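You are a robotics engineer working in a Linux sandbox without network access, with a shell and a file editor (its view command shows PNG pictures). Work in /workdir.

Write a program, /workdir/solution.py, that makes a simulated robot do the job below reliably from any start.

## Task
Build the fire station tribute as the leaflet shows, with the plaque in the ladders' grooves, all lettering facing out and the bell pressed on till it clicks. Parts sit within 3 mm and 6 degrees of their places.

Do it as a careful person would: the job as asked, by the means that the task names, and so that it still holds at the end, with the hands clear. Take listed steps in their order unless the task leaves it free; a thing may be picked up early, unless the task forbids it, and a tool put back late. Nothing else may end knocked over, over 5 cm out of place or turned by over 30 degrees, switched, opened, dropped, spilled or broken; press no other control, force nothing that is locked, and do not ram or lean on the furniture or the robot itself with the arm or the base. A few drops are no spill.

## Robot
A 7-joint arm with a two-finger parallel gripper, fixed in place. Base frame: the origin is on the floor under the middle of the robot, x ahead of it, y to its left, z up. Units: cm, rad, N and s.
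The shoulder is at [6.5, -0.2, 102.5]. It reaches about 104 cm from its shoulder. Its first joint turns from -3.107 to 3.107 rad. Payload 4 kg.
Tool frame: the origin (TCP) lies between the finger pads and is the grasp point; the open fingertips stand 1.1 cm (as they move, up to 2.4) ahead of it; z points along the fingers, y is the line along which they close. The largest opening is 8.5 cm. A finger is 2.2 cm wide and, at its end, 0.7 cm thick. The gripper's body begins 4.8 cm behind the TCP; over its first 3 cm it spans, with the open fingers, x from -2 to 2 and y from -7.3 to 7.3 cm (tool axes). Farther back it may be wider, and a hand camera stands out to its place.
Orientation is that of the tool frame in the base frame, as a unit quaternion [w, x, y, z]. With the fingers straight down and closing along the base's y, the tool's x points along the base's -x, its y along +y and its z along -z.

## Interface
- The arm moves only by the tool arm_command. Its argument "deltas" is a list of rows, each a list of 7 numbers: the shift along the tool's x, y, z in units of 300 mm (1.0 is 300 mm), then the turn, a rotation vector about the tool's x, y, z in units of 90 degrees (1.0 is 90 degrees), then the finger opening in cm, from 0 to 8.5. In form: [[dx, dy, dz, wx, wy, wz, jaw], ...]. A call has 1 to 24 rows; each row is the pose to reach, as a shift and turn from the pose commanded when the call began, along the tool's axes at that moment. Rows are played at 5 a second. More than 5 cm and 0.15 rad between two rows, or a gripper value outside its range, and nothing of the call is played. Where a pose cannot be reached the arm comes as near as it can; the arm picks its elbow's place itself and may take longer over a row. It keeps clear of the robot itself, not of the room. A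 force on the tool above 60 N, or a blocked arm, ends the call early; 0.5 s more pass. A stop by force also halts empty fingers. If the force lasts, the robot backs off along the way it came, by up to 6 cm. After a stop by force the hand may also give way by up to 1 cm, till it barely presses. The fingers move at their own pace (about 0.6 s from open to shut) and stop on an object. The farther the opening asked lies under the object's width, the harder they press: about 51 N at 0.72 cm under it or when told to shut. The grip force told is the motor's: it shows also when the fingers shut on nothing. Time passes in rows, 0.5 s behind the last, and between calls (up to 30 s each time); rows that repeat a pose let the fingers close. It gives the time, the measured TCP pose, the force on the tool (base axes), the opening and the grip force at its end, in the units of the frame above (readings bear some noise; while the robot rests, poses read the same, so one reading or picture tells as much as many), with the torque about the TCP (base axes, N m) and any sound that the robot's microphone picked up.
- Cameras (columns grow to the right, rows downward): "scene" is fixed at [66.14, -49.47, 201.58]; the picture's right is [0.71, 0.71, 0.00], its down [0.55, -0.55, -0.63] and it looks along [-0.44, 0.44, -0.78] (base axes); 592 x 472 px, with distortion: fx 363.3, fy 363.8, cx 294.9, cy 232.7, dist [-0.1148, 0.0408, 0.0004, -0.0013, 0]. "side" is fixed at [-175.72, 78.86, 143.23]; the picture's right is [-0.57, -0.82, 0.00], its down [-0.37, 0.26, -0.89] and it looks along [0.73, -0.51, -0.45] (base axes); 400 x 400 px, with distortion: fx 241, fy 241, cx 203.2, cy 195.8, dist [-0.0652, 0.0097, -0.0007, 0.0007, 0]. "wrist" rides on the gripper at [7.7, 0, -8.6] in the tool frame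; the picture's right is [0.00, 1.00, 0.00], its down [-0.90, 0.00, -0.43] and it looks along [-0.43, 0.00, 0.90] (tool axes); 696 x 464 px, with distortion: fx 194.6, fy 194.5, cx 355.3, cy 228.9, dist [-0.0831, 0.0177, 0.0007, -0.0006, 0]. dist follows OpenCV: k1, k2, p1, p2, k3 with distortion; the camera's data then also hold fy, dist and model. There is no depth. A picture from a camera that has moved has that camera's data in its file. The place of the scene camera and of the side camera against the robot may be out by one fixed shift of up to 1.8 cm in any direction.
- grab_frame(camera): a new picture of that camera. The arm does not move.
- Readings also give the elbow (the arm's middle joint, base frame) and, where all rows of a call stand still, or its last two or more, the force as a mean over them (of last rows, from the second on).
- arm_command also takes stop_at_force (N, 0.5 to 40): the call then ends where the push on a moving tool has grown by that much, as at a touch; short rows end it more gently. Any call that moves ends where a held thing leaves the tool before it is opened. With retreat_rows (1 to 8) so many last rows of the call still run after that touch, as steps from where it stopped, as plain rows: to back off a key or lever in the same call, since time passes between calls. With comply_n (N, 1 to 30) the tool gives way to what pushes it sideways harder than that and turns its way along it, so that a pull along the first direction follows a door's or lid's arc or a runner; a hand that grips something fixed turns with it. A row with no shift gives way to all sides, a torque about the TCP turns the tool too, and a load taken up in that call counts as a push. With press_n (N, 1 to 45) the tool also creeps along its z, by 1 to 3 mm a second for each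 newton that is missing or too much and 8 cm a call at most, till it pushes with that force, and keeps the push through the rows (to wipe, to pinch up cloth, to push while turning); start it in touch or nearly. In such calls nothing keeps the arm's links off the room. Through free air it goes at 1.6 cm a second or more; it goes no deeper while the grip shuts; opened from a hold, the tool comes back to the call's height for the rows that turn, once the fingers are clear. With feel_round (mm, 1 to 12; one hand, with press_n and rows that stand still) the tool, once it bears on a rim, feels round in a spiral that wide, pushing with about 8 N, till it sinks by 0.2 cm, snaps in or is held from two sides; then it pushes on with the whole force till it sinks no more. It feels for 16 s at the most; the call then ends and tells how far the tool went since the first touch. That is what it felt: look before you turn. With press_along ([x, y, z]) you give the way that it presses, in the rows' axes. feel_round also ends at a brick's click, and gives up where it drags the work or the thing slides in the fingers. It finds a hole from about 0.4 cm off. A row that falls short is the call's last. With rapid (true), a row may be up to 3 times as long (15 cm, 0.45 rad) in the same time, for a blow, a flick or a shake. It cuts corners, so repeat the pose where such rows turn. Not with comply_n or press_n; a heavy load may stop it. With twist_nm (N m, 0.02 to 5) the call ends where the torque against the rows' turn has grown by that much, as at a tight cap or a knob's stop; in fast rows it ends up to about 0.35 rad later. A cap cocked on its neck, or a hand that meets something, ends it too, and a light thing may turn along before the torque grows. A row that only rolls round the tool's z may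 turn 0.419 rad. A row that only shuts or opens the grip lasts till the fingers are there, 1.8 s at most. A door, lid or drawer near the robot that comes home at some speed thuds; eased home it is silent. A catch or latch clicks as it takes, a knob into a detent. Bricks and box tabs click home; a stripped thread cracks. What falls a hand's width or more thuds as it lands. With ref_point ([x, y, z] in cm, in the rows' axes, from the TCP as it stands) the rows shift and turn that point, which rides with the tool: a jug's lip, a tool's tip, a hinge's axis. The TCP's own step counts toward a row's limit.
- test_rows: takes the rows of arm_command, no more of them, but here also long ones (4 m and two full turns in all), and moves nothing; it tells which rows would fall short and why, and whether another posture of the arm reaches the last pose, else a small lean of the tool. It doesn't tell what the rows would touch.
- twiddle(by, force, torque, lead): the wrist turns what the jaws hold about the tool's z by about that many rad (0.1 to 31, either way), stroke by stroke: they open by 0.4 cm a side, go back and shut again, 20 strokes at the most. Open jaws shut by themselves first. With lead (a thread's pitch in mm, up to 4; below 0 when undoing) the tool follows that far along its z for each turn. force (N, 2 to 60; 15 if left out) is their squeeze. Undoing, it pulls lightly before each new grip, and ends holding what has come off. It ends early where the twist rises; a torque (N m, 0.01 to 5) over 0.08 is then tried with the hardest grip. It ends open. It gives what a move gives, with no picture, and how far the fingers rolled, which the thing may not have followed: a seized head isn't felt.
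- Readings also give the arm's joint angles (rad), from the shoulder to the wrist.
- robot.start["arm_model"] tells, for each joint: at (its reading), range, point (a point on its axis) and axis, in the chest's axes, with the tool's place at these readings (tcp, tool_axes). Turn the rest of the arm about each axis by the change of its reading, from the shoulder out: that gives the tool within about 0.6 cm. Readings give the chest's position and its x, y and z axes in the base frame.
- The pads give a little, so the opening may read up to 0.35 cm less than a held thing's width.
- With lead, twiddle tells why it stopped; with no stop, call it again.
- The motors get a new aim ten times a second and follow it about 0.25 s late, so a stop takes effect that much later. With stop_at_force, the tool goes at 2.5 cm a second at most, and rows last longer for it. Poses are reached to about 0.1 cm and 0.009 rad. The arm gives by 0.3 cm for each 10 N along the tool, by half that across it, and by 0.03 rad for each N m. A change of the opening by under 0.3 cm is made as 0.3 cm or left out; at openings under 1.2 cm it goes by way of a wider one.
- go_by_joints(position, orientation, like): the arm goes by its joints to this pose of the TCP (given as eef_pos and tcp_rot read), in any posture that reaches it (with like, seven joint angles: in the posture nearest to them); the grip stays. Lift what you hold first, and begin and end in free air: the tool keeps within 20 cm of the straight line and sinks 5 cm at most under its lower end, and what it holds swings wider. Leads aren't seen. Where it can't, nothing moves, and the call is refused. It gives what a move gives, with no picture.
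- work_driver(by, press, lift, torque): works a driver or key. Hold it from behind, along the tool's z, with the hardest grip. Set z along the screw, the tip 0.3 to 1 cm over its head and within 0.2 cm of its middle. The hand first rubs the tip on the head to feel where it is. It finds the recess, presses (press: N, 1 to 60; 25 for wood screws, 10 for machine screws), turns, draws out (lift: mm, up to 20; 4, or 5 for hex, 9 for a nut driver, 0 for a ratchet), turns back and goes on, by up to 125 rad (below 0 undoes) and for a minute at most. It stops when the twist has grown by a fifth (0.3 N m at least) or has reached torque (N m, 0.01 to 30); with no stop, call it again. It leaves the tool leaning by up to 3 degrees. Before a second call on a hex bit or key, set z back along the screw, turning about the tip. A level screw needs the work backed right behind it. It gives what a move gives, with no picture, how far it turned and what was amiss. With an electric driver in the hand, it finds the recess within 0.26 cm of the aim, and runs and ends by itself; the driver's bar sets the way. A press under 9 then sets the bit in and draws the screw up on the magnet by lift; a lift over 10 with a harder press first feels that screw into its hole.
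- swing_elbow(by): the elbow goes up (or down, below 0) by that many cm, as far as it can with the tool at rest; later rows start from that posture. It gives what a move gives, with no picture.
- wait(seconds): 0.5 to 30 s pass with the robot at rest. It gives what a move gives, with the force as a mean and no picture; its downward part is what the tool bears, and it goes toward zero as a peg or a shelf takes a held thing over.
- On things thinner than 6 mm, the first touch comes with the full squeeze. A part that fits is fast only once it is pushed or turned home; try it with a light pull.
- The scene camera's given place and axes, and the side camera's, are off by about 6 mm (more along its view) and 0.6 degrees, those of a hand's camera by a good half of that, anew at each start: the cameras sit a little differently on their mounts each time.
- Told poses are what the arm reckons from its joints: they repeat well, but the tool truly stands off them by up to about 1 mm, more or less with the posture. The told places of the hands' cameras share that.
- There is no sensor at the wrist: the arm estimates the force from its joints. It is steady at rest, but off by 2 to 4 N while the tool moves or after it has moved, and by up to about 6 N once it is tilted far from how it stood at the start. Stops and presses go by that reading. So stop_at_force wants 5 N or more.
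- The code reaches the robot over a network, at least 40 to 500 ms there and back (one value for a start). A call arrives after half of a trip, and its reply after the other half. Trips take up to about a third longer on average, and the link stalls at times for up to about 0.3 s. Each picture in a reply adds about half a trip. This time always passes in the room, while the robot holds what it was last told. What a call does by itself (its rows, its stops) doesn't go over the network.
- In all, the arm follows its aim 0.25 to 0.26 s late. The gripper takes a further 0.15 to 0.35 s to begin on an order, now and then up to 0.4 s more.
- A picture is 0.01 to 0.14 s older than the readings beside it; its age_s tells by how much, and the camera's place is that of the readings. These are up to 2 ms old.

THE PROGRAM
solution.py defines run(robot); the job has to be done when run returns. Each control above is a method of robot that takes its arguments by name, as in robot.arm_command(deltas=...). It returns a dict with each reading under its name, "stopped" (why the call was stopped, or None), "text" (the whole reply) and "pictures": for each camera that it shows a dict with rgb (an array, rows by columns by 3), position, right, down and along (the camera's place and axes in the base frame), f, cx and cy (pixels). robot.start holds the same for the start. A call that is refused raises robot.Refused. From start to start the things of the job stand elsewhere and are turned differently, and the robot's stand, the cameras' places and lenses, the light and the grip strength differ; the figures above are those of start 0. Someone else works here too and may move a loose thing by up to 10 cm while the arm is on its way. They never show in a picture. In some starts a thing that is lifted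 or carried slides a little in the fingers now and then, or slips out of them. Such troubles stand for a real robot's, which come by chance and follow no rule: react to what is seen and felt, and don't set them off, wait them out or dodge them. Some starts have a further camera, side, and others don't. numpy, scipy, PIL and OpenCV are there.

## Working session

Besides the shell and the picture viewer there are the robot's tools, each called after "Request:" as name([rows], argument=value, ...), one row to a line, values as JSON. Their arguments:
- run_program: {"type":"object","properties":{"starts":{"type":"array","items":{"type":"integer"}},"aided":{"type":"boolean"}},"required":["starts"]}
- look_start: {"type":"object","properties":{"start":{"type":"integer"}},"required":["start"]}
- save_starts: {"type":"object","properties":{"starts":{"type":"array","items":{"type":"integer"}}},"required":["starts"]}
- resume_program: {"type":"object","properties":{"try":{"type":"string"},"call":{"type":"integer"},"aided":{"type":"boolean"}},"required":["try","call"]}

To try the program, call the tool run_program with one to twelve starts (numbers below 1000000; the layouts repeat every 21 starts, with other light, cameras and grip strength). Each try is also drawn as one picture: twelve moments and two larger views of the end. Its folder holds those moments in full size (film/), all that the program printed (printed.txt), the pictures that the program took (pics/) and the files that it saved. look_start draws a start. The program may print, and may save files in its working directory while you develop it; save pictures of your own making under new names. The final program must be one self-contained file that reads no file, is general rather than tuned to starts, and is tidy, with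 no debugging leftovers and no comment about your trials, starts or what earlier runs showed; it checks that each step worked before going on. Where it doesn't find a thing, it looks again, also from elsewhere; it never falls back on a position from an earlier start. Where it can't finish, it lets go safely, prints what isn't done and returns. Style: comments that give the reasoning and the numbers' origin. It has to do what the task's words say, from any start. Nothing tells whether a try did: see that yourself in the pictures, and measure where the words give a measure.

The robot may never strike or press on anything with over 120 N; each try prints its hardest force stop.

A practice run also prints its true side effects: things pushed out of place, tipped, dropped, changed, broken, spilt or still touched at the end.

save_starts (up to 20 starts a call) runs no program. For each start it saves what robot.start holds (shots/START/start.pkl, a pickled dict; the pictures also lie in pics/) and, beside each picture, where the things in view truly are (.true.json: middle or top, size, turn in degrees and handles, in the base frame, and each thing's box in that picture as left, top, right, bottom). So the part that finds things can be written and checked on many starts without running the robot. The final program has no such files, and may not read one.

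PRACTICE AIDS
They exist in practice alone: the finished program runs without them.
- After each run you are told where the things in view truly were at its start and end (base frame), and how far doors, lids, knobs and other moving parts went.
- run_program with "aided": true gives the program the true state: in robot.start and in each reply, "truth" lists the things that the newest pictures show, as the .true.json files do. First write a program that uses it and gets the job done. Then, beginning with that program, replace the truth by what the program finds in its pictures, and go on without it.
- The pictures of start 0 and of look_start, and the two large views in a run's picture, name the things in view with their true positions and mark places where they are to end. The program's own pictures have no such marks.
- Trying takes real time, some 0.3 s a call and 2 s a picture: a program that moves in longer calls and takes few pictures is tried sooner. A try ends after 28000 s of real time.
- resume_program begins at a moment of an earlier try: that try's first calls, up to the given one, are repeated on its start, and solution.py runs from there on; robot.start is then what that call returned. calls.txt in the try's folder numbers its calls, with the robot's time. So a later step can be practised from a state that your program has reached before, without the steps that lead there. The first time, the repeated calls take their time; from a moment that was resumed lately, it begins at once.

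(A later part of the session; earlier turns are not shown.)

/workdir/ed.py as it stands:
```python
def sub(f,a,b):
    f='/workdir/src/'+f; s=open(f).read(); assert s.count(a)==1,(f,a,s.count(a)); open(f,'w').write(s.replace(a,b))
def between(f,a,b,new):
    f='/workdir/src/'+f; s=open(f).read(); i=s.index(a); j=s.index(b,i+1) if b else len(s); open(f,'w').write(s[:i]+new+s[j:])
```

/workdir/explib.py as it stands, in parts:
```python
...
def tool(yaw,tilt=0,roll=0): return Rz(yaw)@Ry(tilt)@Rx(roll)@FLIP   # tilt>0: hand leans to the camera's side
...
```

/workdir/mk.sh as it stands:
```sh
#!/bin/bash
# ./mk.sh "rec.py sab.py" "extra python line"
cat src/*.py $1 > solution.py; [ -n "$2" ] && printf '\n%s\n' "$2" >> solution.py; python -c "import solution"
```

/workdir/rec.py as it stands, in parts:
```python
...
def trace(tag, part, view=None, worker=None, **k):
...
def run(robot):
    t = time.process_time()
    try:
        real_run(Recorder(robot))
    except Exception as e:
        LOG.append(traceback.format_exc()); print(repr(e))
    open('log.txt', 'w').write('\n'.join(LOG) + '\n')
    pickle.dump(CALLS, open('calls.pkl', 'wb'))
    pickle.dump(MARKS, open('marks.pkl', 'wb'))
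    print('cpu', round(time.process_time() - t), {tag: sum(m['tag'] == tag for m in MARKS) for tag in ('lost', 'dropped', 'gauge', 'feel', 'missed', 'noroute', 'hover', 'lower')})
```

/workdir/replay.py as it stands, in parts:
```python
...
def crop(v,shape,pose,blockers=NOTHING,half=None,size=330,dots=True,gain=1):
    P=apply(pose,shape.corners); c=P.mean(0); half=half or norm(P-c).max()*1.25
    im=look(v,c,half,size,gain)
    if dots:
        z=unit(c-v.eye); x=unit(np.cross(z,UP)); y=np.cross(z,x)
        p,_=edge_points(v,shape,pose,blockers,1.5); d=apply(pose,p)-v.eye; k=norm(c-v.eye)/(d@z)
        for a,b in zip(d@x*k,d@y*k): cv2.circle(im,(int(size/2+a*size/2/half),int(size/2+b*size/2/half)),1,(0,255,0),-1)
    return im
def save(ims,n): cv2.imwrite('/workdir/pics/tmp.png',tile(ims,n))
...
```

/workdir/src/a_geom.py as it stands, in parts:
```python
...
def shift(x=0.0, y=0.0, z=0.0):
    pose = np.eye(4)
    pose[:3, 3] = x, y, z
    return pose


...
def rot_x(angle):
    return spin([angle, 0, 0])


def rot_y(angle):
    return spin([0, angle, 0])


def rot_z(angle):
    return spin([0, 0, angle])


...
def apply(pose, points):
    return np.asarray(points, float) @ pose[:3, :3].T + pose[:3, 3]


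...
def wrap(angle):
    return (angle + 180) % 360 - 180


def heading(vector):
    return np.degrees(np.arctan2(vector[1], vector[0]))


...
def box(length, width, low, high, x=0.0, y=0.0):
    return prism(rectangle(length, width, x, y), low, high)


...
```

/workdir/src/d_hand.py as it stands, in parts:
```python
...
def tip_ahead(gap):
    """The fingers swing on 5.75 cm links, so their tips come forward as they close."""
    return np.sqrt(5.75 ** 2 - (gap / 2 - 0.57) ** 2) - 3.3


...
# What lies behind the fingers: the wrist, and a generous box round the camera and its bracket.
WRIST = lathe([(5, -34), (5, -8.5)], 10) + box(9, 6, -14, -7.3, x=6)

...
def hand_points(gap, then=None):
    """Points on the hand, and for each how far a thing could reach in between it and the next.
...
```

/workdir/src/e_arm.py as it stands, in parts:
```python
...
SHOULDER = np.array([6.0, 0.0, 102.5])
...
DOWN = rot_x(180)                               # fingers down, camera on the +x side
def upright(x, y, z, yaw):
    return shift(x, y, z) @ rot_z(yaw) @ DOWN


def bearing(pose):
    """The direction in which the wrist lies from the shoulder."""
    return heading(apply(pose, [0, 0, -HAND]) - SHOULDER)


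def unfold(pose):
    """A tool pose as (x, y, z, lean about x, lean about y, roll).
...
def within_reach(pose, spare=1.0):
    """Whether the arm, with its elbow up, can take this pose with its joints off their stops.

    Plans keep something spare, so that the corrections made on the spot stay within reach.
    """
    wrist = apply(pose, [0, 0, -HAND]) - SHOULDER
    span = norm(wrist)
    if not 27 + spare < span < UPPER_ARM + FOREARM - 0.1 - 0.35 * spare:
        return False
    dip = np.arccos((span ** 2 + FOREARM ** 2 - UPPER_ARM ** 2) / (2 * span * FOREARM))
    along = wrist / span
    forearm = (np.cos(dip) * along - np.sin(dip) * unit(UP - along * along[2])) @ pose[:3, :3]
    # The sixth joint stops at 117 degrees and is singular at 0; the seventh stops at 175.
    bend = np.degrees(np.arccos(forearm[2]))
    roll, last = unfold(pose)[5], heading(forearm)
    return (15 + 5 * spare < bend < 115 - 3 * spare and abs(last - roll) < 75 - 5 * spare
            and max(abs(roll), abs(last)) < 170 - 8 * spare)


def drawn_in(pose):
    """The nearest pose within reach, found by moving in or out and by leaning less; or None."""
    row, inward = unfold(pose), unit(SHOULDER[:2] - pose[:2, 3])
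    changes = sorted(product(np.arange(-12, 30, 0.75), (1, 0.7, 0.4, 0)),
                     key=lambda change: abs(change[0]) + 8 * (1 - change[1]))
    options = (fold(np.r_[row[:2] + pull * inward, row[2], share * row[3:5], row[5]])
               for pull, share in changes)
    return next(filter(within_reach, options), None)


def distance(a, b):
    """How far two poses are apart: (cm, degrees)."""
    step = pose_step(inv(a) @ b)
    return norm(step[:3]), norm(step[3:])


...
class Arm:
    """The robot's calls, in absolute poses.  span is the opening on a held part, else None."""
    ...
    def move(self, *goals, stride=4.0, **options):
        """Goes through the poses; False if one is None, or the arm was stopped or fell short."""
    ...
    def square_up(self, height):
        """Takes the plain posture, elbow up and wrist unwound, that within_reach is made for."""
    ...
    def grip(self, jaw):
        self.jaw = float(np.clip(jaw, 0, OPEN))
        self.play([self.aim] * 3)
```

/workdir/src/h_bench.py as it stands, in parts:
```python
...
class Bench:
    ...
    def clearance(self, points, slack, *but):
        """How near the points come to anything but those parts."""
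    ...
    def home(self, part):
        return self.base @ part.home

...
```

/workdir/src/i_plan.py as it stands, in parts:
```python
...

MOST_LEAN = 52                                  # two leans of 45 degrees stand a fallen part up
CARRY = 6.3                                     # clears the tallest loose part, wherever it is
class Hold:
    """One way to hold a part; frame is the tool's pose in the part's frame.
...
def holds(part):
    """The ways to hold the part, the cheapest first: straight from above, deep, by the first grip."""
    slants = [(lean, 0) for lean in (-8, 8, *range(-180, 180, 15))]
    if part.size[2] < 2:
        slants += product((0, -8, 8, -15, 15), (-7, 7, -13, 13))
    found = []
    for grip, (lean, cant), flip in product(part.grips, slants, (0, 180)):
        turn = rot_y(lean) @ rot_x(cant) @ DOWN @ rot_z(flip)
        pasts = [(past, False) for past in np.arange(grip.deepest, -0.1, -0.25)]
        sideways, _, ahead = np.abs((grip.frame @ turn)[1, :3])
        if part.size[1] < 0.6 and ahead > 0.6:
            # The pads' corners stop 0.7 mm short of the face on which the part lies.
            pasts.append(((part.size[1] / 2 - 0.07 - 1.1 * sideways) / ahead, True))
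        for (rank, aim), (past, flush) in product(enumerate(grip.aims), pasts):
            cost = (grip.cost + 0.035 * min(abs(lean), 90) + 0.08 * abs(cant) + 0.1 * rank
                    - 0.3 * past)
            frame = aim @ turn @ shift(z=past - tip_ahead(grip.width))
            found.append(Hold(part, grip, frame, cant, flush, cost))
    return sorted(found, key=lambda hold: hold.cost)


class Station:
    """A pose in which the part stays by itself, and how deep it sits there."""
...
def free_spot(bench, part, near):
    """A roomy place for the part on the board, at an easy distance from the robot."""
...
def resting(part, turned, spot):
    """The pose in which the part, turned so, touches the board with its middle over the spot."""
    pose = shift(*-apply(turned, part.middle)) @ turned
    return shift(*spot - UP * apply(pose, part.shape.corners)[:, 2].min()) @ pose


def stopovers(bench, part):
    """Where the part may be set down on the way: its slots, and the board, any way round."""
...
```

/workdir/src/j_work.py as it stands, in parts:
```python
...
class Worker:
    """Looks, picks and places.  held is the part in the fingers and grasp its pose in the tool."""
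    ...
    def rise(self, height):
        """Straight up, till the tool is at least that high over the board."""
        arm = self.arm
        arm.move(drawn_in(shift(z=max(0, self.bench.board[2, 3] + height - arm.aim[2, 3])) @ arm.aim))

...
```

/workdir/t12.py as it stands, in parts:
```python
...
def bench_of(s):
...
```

```bash
cd /workdir; python - <<'E'
from PIL import Image; import glob
fs=sorted(glob.glob('runs/016_start0/film/*'))
W=Image.new('RGB',(1200,800))
for k,i in enumerate((0,2,4,6,9,11)):
    im=Image.open(fs[i]).crop((220,60,460,300)).resize((400,400),Image.BICUBIC); W.paste(im,(k%3*400,k//3*400))
W.save('pics/tmp.png')
E
```

```text
(no output)
```

View /workdir/pics/tmp.png

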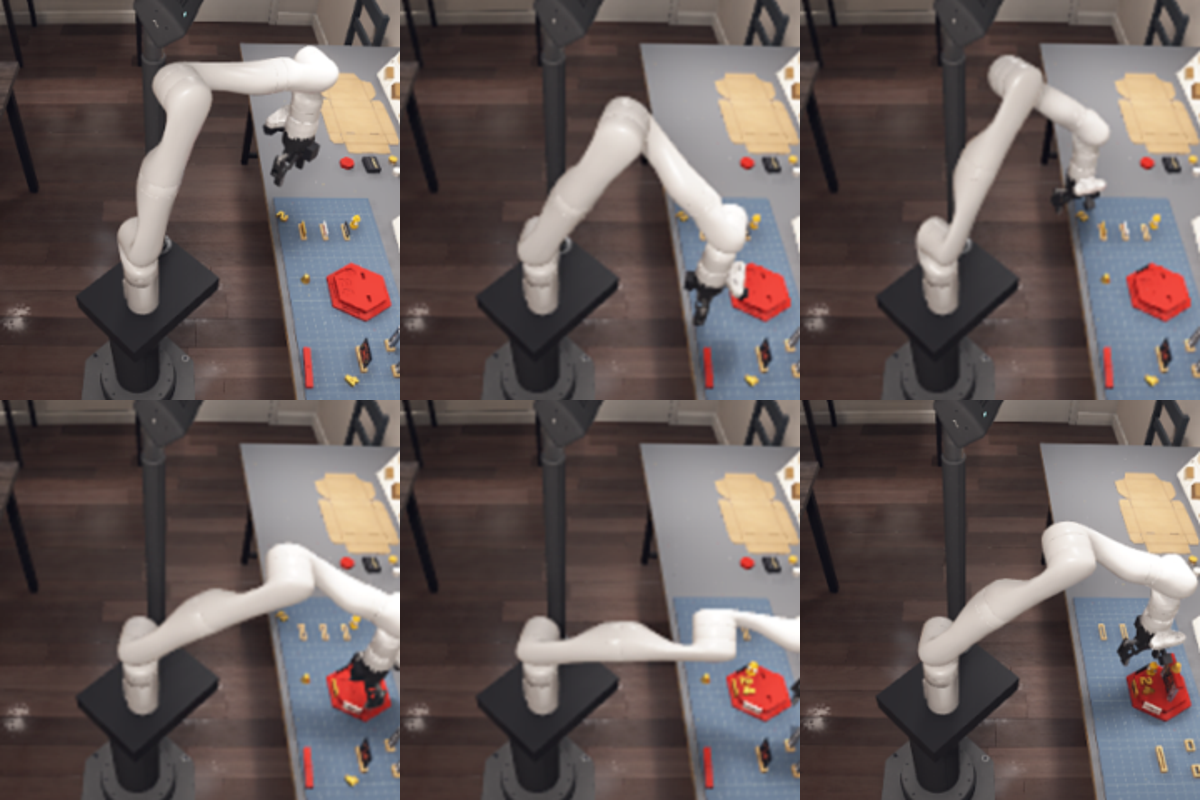

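```bash
cd /workdir; cat > q.py <<'E'
from ed import *
sub('d_hand.py','box(9, 6, -14, -7.3, x=6)','box(9, 11, -14, -7.3, x=6)')
sub('i_plan.py','''MOST_LEAN = 52                                  # two leans of 45 degrees stand a fallen part up''',
'''# With its camera on the low side the hand can lean by 30 degrees only, so standing a fallen part
# up takes another 60 to the other side.
MOST_LEAN = 64''')
between('i_plan.py','''        pasts = [(past, False)''','''    return sorted(found''','''        cost = grip.cost + 0.035 * min(abs(lean), 90) + 0.08 * abs(cant)
        tip = tip_ahead(grip.width)
        for (rank, aim), past in product(enumerate(grip.aims), np.arange(grip.deepest, -0.1, -0.25)):
            found.append(Hold(part, grip, aim @ turn @ shift(z=past - tip), cant, False,
                              cost + 0.1 * rank - 0.3 * past))
        sideways, _, ahead = (grip.frame @ turn)[1, :3].round(3)
        if part.size[1] < 0.6 and abs(ahead) > 0.45:
            # The pads' lowest corners stop 0.7 mm short of the face on which the part lies.
            corner = shift(y=np.sign(ahead) * (part.size[1] / 2 - 0.07)) @ grip.aims[0] @ turn
            frame = corner @ shift(-1.1 * np.sign(sideways * ahead), 0, -tip)
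            found.append(Hold(part, grip, frame, cant, True, cost + 0.2))
''')
E
python q.py; ./mk.sh ""; time python t13.py 0 0 black two digit hydrant left plaque beam bell
```

```text
black name p [0. 1. 0.] 6.00  NOPLAN
black name p [0. 0. 1.] 0.17  [w5 tip1.6 l0/0 c-0.1 0s]
black name p [-0.  0. -1.] 0.17  NOPLAN
black name p [-0. -1.  0.] 6.00  [w5 tip1.7 l60/30 c3.5 1s]
digit 2 [1. 0. 0.] 0.58  [w3.4 tip0.8 l30/30 c7.9 3s] [w3.4 tip1.1 l60/30 c2.9 1s]
digit 2 [0. 1. 0.] 0.41  [w2.4 tip0.7 l60/30 c4.8 1s] [w3.4 tip0.6 l0/0 c-0.2 0s]
digit 2 [0. 0. 1.] 1.71  [w3.4 tip0.6 l0/0 c-0.2 0s]
digit 2 [-0.  0. -1.] 1.71  NOPLAN
digit 2 [-0. -1.  0.] 0.41  [w2.4 tip1.0 l0/0 c10.5 2s] [w2.4 tip0.9 l60/30 c4.7 1s] [w3.4 tip0.6 l0/0 c-0.2 0s]
digit 2 [-1.  0.  0.] 0.58  [w3.4 tip1.1 l30/60 c5.3 2s] [w3.4 tip0.6 l0/0 c-0.1 0s]
digit 4 [ 0.88 -0.48 -0.  ] 0.74  NOPLAN
digit 4 [ 0.47  0.88 -0.  ] 0.43  NOPLAN
digit 4 [0. 0. 1.] 1.36  [w3.4 tip0.6 l0/0 c-0.2 0s]
digit 4 [-0.  0. -1.] 1.36  NOPLAN
digit 4 [-0. -1.  0.] 0.09  [w2.5 tip0.2 l45/45 c9.5 3s] [w2.5 tip0.7 l60/30 c4.5 1s] [w3.4 tip0.6 l0/0 c-0.2 0s]
digit 4 [-0.98 -0.22  0.  ] 0.49  NOPLAN
hydrant [-0.83  0.56 -0.03] 0.20  [w2.44 tip3.8 l47/45 c4.5 1s] [w2.44 tip3.5 l0/0 c-0.2 0s]
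hydrant [ 0.83  0.56 -0.03] 0.20  [w2.44 tip3.8 l17/17 c10.0 1s] [w2.44 tip3.8 l47/45 c4.5 1s] [w2.44 tip3.5 l0/0 c-0.2 0s]
hydrant [-0.  0. -1.] 0.07  NOPLAN
hydrant [-0.16 -0.99 -0.02] 0.16  [w2.44 tip4.0 l9/9 c10.9 1s] [w2.44 tip3.8 l33/60 c5.1 1s] [w2.44 tip3.5 l0/0 c-0.3 0s]
left ladder [1. 0. 0.] 0.45  [w1 tip8.7 l45/45 c3.9 1s]
left ladder [0. 1. 0.] 2.20  NOPLAN
left ladder [-0. -1.  0.] 2.20  NOPLAN
left ladder [-1.  0.  0.] 0.45  [w1 tip8.8 l60/30 c2.9 2s]
plaque [0. 1. 0.] 15.25  NOPLAN
plaque [-0. -1.  0.] 15.25  NOPLAN
beam [-0. -1.  0.] 0.44  NOPLAN
beam [-0.   -0.68 -0.74] 0.43  NOPLAN
beam [-0.  0. -1.] 0.23  NOPLAN
beam [1. 0. 0.] 0.07  [w1.8 tip-0.0 l60/30 c2.3 1s]
bell [ 0.8   0.54 -0.26] 0.19  NOPLAN
bell [-0.8  -0.54 -0.26] 0.19  NOPLAN
bell [ 0.8  -0.54 -0.26] 0.19  NOPLAN
bell [-0.95 -0.19 -0.26] 0.19  NOPLAN
real	0m46.017s
user	0m50.521s
sys	0m0.338s
```

```bash
cd /workdir; cat > why.py <<'E'
from t12 import *
from collections import Counter
def why(b,st,h):
    p=h.part; tool=st.pose@h.frame
    if -tool[2,2]<np.cos(np.radians(MOST_LEAN)): return 'lean'
    before, above = tool @ shift(z=-h.back), shift(z=st.depth + 0.9) @ tool
    if not h.sound: return 'unsound'
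    cl=[]
    for pose,gap in ((tool,h.closed),(tool,h.opening),(before,h.opening)):
        pts,sl=hand_points(gap); cl.append([b.clearance(apply(pose,pts[sl==k]),k,p) for k in (.7,.25,0)])
    cl=np.min(cl,0)
    r=all([within_reach(t) for t in (tool,before,above)])
    bad=[n+f'{c:.1f}' for n,c in zip(('wrist','link','pad'),cl) if c<.12]+([] if r else ['reach'])
    return f'l{np.degrees(np.arccos(min(1,-tool[2,2]))):.0f}r{unfold(tool)[5]:.0f}:'+(','.join(bad) or 'ok')
def pairs(b,p,a,z,n=8):
    out=[(h.grip.width,h.flush,why(b,a,h),why(b,z,h)) for h in holds(p) if why(b,a,h).endswith('ok')]
    out=[o for o in out if o[3]!='lean']
    for o in out[:n]: print('   ',o)
E
cat > q.py <<'E'
from why import *
b=bench_of(0)
for i,T in ((0,rot_x(90)),(6,rot_x(90)),(8,rot_x(90)),(10,rot_x(105))):
  for q in b.parts[:i]: q.pose=b.home(q)
  p=b.parts[i]; p.pose=resting(p,rot_z(20)@T,free_spot(b,p,p.centre)); print(p.name,p.centre)
  st=Station(p.pose)
  print(Counter(why(b,st,h).split(':')[-1][:4] for h in holds(p)))
  for z in [Station(b.home(p),p.depth)]+stopovers(b,p)[:3]:
    print(z.depth); pairs(b,p,st,z,4)
E
python q.py
```

```text
black name plate [50.44  29.261 75.15 ]
Counter({'lean': 942, 'wris': 135, 'pad-': 74, 'link': 62, 'unso': 44, 'ok': 18, 'pad0': 9})
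0.7
    (5, True, 'l60r108:ok', 'l30r-55:link-0.4,pad-0.9')
    (5, True, 'l45r102:ok', 'l45r-50:wrist-1.2,link-1.1,pad-0.9')
    (5, True, 'l30r95:ok', 'l60r-48:wrist-2.3,link-1.1,pad-0.9,reach')
    (5, True, 'l30r-85:ok', 'l60r132:wrist-0.9,link-1.1,pad-0.9,reach')
0.65
    (5, True, 'l60r108:ok', 'l30r-17:link-0.8,pad-0.4,reach')
    (5, True, 'l45r102:ok', 'l45r-16:wrist-2.3,link-1.0,pad-0.8,reach')
    (5, True, 'l30r95:ok', 'l60r-15:wrist-6.4,link-1.0,pad-0.8,reach')
    (5, True, 'l30r-85:ok', 'l60r165:wrist-6.5,link-1.0,pad-0.8,reach')
0.65
    (5, True, 'l60r108:ok', 'l30r152:reach')
    (5, True, 'l45r102:ok', 'l45r148:wrist-0.9,reach')
    (5, True, 'l30r95:ok', 'l60r145:wrist-2.8,link-0.3,pad0.1,reach')
    (5, True, 'l30r-85:ok', 'l60r-35:wrist-0.3,link-0.3,pad0.1,reach')
0.0
    (5, True, 'l60r108:ok', 'l60r119:ok')
    (5, True, 'l45r102:ok', 'l45r114:ok')
    (5, True, 'l30r95:ok', 'l30r107:ok')
    (5, True, 'l30r-85:ok', 'l30r-73:ok')
left ladder [50.44  29.261 75.4  ]
Counter({'lean': 1548, 'wris': 128, 'pad-': 105, 'link': 40, 'pad0': 27, 'ok': 24})
1.4
1.4
1.2
1.2
plaque [50.44  29.261 75.1  ]
Counter({'lean': 1362, 'wris': 102, 'pad-': 69, 'link': 36, 'pad0': 12, 'ok': 11, 'unso': 4})
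8.2
    (6.1, True, 'l45r104:ok', 'l45r-1:link0.0,pad-0.3,reach')
    (6.1, True, 'l30r96:ok', 'l60r-1:wrist-5.5,pad-0.3,reach')
    (6.1, True, 'l30r-84:ok', 'l60r179:wrist-5.5,pad-0.3,reach')
1.35
    (6.1, True, 'l45r104:ok', 'l45r13:reach')
    (6.1, True, 'l30r96:ok', 'l60r12:wrist-2.7,reach')
    (6.1, True, 'l30r-84:ok', 'l60r-168:wrist-2.7,reach')
1.35
    (6.1, True, 'l45r104:ok', 'l45r-151:reach')
    (6.1, True, 'l30r96:ok', 'l60r-148:wrist-0.8,reach')
    (6.1, True, 'l30r-84:ok', 'l60r32:reach')
0.0
    (6.1, True, 'l45r104:ok', 'l45r115:ok')
    (6.1, True, 'l30r96:ok', 'l30r109:ok')
    (6.1, True, 'l30r-84:ok', 'l30r-71:ok')
    (6.1, True, 'l15r88:ok', 'l15r101:ok')
bell [30.641 43.403 75.896]
Counter({'lean': 1470, 'unso': 396, 'wris': 3, 'link': 2, 'pad-': 1})
0.6
0.0
0.0
0.0
```

```bash
cd /workdir; cat > exp5.py <<'E'

def run(robot):
    np.set_printoptions(precision=0, suppress=True, linewidth=200)
    arm = Arm(robot)
    arm.square_up(110)
    face = bearing(arm.pose)
    for radius, roll, azim in ((55, 0, 0), (65, 0, 0), (55, 25, 25), (55, -45, -45), (48, 10, 10), (55, 150, -30), (55, -165, 15), (55, 20, 200), (50, 0, 180)):
        spot = apply(rot_z(face), [radius, 0, 0]) + SHOULDER; spot[2] = 97
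        top = upright(*spot, face + roll)
        arm.move(top)
        print('case', radius, roll, azim)
        for lean in (15, 30, 45, 60, 0) if azim < 100 else (15, 30, 0):
            pose = shift(*spot) @ rot_z(face + azim) @ rot_y(-lean) @ rot_z(roll - azim) @ DOWN
            pose[2, 3] -= lean / 8
            try:
                ok = arm.move(pose)
            except robot.Refused as e:
                ok = str(e)
            print(lean, ok, within_reach(pose), arm.joints, np.array(distance(arm.pose, pose)) * 10, arm.stopped)
        if np.abs(arm.joints[[2, 4]]).max() > 45:
            print('square', arm.square_up(110))
E
./mk.sh exp5.py
```

```text
(no output)
```

Request:
run_program(starts=[0], aided=true)

```text
start 0: the program ran to its end; ended at 146 s after 58 calls; force stops 0; side effects: none; picture: runs/020_start0/film.png
truly, at the start (base frame, cm): black name plate middle [33.8, 62.8, 76.4], turned -45.0 degrees; gold name plate middle [23.9, 52.9, 76.4], turned -45.0 degrees; white name plate middle [28.8, 57.8, 76.4], turned -45.0 degrees; gold number two block middle [15.5, 53.2, 75.6], turned -93.0 degrees; gold number four block middle [62.8, 21.1, 75.6], turned 107.0 degrees; grooved model ladder middle [64.9, 37.3, 79.7], turned -45.0 degrees; grooved model ladder middle [70.2, 32.0, 79.7], turned -45.0 degrees; finished plaque middle [61.4, 28.2, 78.6], turned -45.0 degrees; red top beam middle [52.3, 16.1, 75.9], turned -50.0 degrees; yellow model hydrant middle [34.3, 67.1, 77.6], turned 33.0 degrees; gold model bell middle [35.3, 38.7, 76.3], turned 127.0 degrees; blue project board middle [46.2, 43.4, 75.1], turned -45.0 degrees; large red hexagon base middle [49.0, 46.2, 76.4], turned -45.0 degrees
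truly, at the end (base frame, cm): black name plate middle [33.8, 62.8, 76.4], turned -45.0 degrees; gold name plate middle [23.9, 52.9, 76.4], turned -45.0 degrees; white name plate middle [28.8, 57.8, 76.4], turned -45.0 degrees; gold number two block middle [15.5, 53.2, 75.6], turned -93.0 degrees; gold number four block middle [62.8, 21.1, 75.6], turned 107.0 degrees; grooved model ladder middle [64.9, 37.3, 79.7], turned -45.0 degrees; grooved model ladder middle [70.2, 32.0, 79.7], turned -45.0 degrees; finished plaque middle [61.4, 28.2, 78.6], turned -45.0 degrees; red top beam middle [52.3, 16.1, 75.9], turned -50.0 degrees; yellow model hydrant middle [34.3, 67.1, 77.6], turned 33.0 degrees; gold model bell middle [35.3, 38.7, 76.3], turned 127.0 degrees; blue project board middle [46.2, 43.4, 75.1], turned -45.0 degrees; large red hexagon base middle [49.0, 46.2, 76.4], turned -45.0 degrees
9.  37.   0. 138.   0. -54.   0.] [1. 4.] None
0 True True [68. 36. -1. 70.  1. 74. -1.] [0. 3.] None
case 65 0 0
15 True True [67. 40. -2. 68.  1. 57. -1.] [0. 1.] None
30 True True [67. 34. -1. 90.  3. 26. -2.] [1. 3.] None
45 True False [ 68.  34.   0. 107.   3.  -6.  -3.] [1. 2.] None
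60 True False [ 69.  40.   2. 119.   2. -39.  -2.] [1. 4.] None
0 True True [68. 53. -2. 37.  1. 91. -0.] [1. 3.] None
case 55 25 25
15 True True [ 56.  29. -13.  89.  -1.  50.  28.] [1. 3.] None
30 True True [ 42.  27. -24. 105. -11.  24.  41.] [0. 3.] None
45 True False [ 19.  38. -50. 119. -15.  -3.  56.] [1. 3.] None
60 True False [  7.  61. -63. 128.  -3. -26.  65.] [1. 3.] None
0 True True [65. 36. -7. 70.  5. 74. 22.] [1. 2.] None
case 55 -45 -45
15 True True [ 84.  31.  15.  86.   5.  55. -51.] [0. 2.] None
30 True True [ 96.  30.  20.  99.  25.  38. -74.] [1. 3.] None
45 True True [  99.   33.   14.  109.   65.   36. -119.] [1. 1.] None
60 True False [ 111.   43.   21.  115.   88.   42. -153.] [1. 2.] None
0 True True [ 54.  39. -28.  69.  18.  76. -57.] [0. 2.] None
case 48 10 10
15 True True [ 33.  26. -47. 103.  25.  46. -12.] [1. 3.] None
30 True False [ 30.  21. -43. 120.  31.  16. -16.] [0. 4.] None
45 True False [ 50.  20. -12. 136.  25. -21.  -8.] [0. 4.] None
60 False False [ 37.  33. -28. 145.   8. -47.  17.] [ 6. 48.] None
0 True True [ 58.  28. -15.  85.   8.  68.   4.] [1. 2.] None
case 55 150 -30
15 True True [ 47.  36. -44.  87.  41.  60. 116.] [1. 2.] None
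30 True True [ 55.  30. -34. 104.  60.  43.  93.] [0. 3.] None
45 True False [ 71.  30. -19. 117.  94.  40.  52.] [1. 2.] None
60 True False [ 78.  41. -18. 126. 118.  62.  21.] [1. 2.] None
0 True True [ 45.  45. -50.  69.  33.  80. 127.] [1. 2.] None
square True
case 55 -165 15
15 True False [  86.   29.   30.   91.  -26.   52. -142.] [1. 3.] None
30 True True [  76.   24.   18.  109.  -44.   26. -121.] [1. 4.] None
45 True False [ 17.  44. -63. 122. -57. -23. -90.] [1. 1.] None
60 True False [  9.  70. -75. 133. -25. -49. -97.] [1. 4.] None
0 True False [  43.   47.  -57.   69. -142.  -83.  -11.] [1. 2.] None
square True
case 55 20 200
15 True True [70. 49. -2. 51.  6. 95. 17.] [1. 4.] None
30 True False [ 74.  64.   8.  26.   3. 118.  20.] [1. 7.] None
0 True True [70. 36.  3. 70. -2. 74. 22.] [1. 2.] None
case 50 0 180
15 True True [72. 41.  7. 66. -4. 88.  3.] [1. 6.] None
30 True True [ 71.  55.   7.  47.  -4. 108.   3.] [1. 5.] None
0 True True [72. 29.  6. 82. -3. 69.  3.] [1. 3.] None
```

```bash
cd /workdir; cat > q.py <<'E'
from ed import *
between('e_arm.py','''    # The sixth joint stops at 117''','''def drawn_in''','''    # The sixth joint stops at 117 degrees and the seventh at 175.
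    bend = np.degrees(np.arccos(forearm[2]))
    roll, last = unfold(pose)[5], heading(forearm)
    if bend > 115 - 3 * spare:
        return False
    # Pointing outwards, the hand bends through the forearm's line and the wrist needn't wind.
    outwards = abs(wrap(heading(pose[:3, 2]) - heading(wrist))) < 60 - 15 * min(spare, 1)
    if outwards and abs(roll) < 90 - 15 * spare:
        return True
    return (bend > 15 + 5 * spare and abs(last - roll) < 110 - 10 * spare
            and max(abs(roll), abs(last)) < 170 - 8 * spare)


''')
sub('i_plan.py','np.arange(grip.deepest, -0.1, -0.25)','np.arange(grip.deepest, -0.1 - 0.8 * (abs(lean) > 20), -0.25)')
E
python q.py; ./mk.sh ""; time python t13.py 0 0 black left plaque bell;  python t13.py 5 0 black left plaque hydr; python t13.py 8 0 black left plaque hydr
```

```text
black name p [0. 1. 0.] 6.00  NOPLAN
black name p [0. 0. 1.] 0.17  [w5 tip1.6 l0/0 c-0.1 0s]
black name p [-0.  0. -1.] 0.17  NOPLAN
black name p [-0. -1.  0.] 6.00  [w5 tip1.7 l60/30 c3.5 1s]
left ladder [1. 0. 0.] 0.45  NOPLAN
left ladder [0. 1. 0.] 2.20  [w2.2 tip9.0 l30/60 c5.1 5s] [w1 tip7.6 l0/0 c-0.6 0s]
left ladder [-0. -1.  0.] 2.20  [w2.2 tip8.8 l15/15 c10.8 4s] [w2.2 tip9.0 l30/60 c5.1 4s] [w1 tip7.6 l0/0 c-0.7 0s]
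left ladder [-1.  0.  0.] 0.45  [w1 tip8.7 l45/45 c3.7 3s]
plaque [0. 1. 0.] 15.25  [w6.1 tip5.4 l30/60 c5.9 1s] [w0.4 tip5.2 l0/0 c-0.7 1s]
plaque [-0. -1.  0.] 15.25  [w6.1 tip5.4 l30/30 c12.1 2s] [w6.1 tip5.4 l30/60 c5.9 2s] [w0.4 tip5.2 l0/0 c-0.7 0s]
bell [-0.19  0.95 -0.26] 0.19  NOPLAN
bell [ 0.54 -0.8  -0.26] 0.19  NOPLAN
bell [-0.  0. -1.] 0.17  NOPLAN
bell [ 0.54  0.8  -0.26] 0.19  NOPLAN
black name p [0. 1. 0.] 6.00  [w5 tip1.5 l45/45 c4.9 1s] [w5 tip1.6 l0/0 c-0.1 0s]
black name p [0. 0. 1.] 0.17  [w5 tip1.6 l0/0 c-0.1 0s]
black name p [-0.  0. -1.] 0.17  NOPLAN
black name p [-0. -1.  0.] 6.00  [w5 tip1.3 l30/30 c9.0 3s] [w5 tip1.7 l60/30 c3.5 1s]
hydrant [-0.16 -0.99 -0.02] 0.16  [w2.44 tip3.8 l32/60 c5.2 2s] [w2.44 tip3.5 l0/0 c-0.3 0s]
hydrant [-0.83  0.56 -0.03] 0.20  [w2.44 tip3.8 l47/45 c4.8 1s] [w2.44 tip3.5 l0/0 c-0.2 0s]
hydrant [-0.  0. -1.] 0.07  NOPLAN
hydrant [ 0.83 -0.54  0.13] 0.07  [w2.44 tip3.7 l54/30 c3.8 1s] [w2.44 tip3.5 l0/0 c-0.3 0s]
left ladder [1. 0. 0.] 0.45  [w1 tip8.7 l45/45 c3.7 3s]
left ladder [0. 1. 0.] 2.20  [w2.2 tip7.2 l15/15 c10.6 3s] [w2.2 tip7.6 l45/45 c4.8 2s] [w1 tip7.6 l0/0 c-0.6 0s]
left ladder [-0. -1.  0.] 2.20  [w2.2 tip7.6 l45/45 c5.1 2s]
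left ladder [-1.  0.  0.] 0.45  [w1 tip8.6 l30/60 c4.7 2s]
plaque [0. 1. 0.] 15.25  [w6.1 tip5.4 l30/60 c5.9 2s] [w0.4 tip5.2 l0/0 c-0.7 1s]
plaque [-0. -1.  0.] 15.25  [w6.1 tip5.4 l30/60 c5.9 2s] [w0.4 tip5.2 l0/0 c-0.7 0s]
black name p [0. 1. 0.] 6.00  NOPLAN
black name p [0. 0. 1.] 0.17  [w5 tip1.6 l0/0 c-0.1 0s]
black name p [-0.  0. -1.] 0.17  NOPLAN
black name p [-0. -1.  0.] 6.00  [w5 tip1.7 l60/30 c3.5 1s]
hydrant [-0.16 -0.99 -0.02] 0.16  [w2.44 tip3.8 l32/60 c5.0 2s] [w2.44 tip3.5 l0/0 c-0.3 0s]
hydrant [-0.83  0.56 -0.03] 0.20  [w2.44 tip3.8 l47/45 c4.4 1s] [w2.44 tip3.5 l0/0 c-0.3 0s]
hydrant [-0.  0. -1.] 0.07  NOPLAN
hydrant [ 0.83 -0.54  0.13] 0.07  NOPLAN
left ladder [1. 0. 0.] 0.45  [w1 tip8.8 l60/30 c3.9 3s] [w1 tip7.6 l0/0 c-0.6 0s]
left ladder [0. 1. 0.] 2.20  [w2.2 tip8.8 l0/0 c11.2 4s] [w2.2 tip9.0 l30/60 c5.1 5s] [w1 tip7.6 l0/0 c-0.6 0s]
left ladder [-0. -1.  0.] 2.20  [w2.2 tip9.0 l30/60 c5.9 3s]
left ladder [-1.  0.  0.] 0.45  NOPLAN
plaque [0. 1. 0.] 15.25  [w6.1 tip5.6 l45/45 c6.0 3s] [w0.4 tip2.6 l0/0 c-0.3 1s]
plaque [-0. -1.  0.] 15.25  [w6.1 tip5.6 l45/45 c6.0 3s] [w0.4 tip2.6 l0/0 c-0.3 0s]
real	0m33.855s
user	0m35.082s
sys	0m0.243s
```

```bash
cd /workdir; cat > goon.py <<'E'


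_build = Worker.build


def build_on(self, part):
    try:
        _build(self, part)
    except Stuck as e:
        trace('STUCK', part, why=str(e))
        if self.held:
            self.held = self.arm.span = None
            self.arm.grip(self.arm.gap + 1)
        self.rise(22)


Worker.build = build_on
E
sed -i "s/('lost', 'dropped', 'gauge', 'feel', 'missed', 'noroute', 'hover', 'lower')})/('STUCK', 'lost', 'dropped', 'gauge', 'feel', 'missed', 'noroute', 'hover', 'lower') if any(m['tag'] == tag for m in MARKS)})/" rec.py; ./mk.sh "rec.py goon.py"
```

```text
(no output)
```

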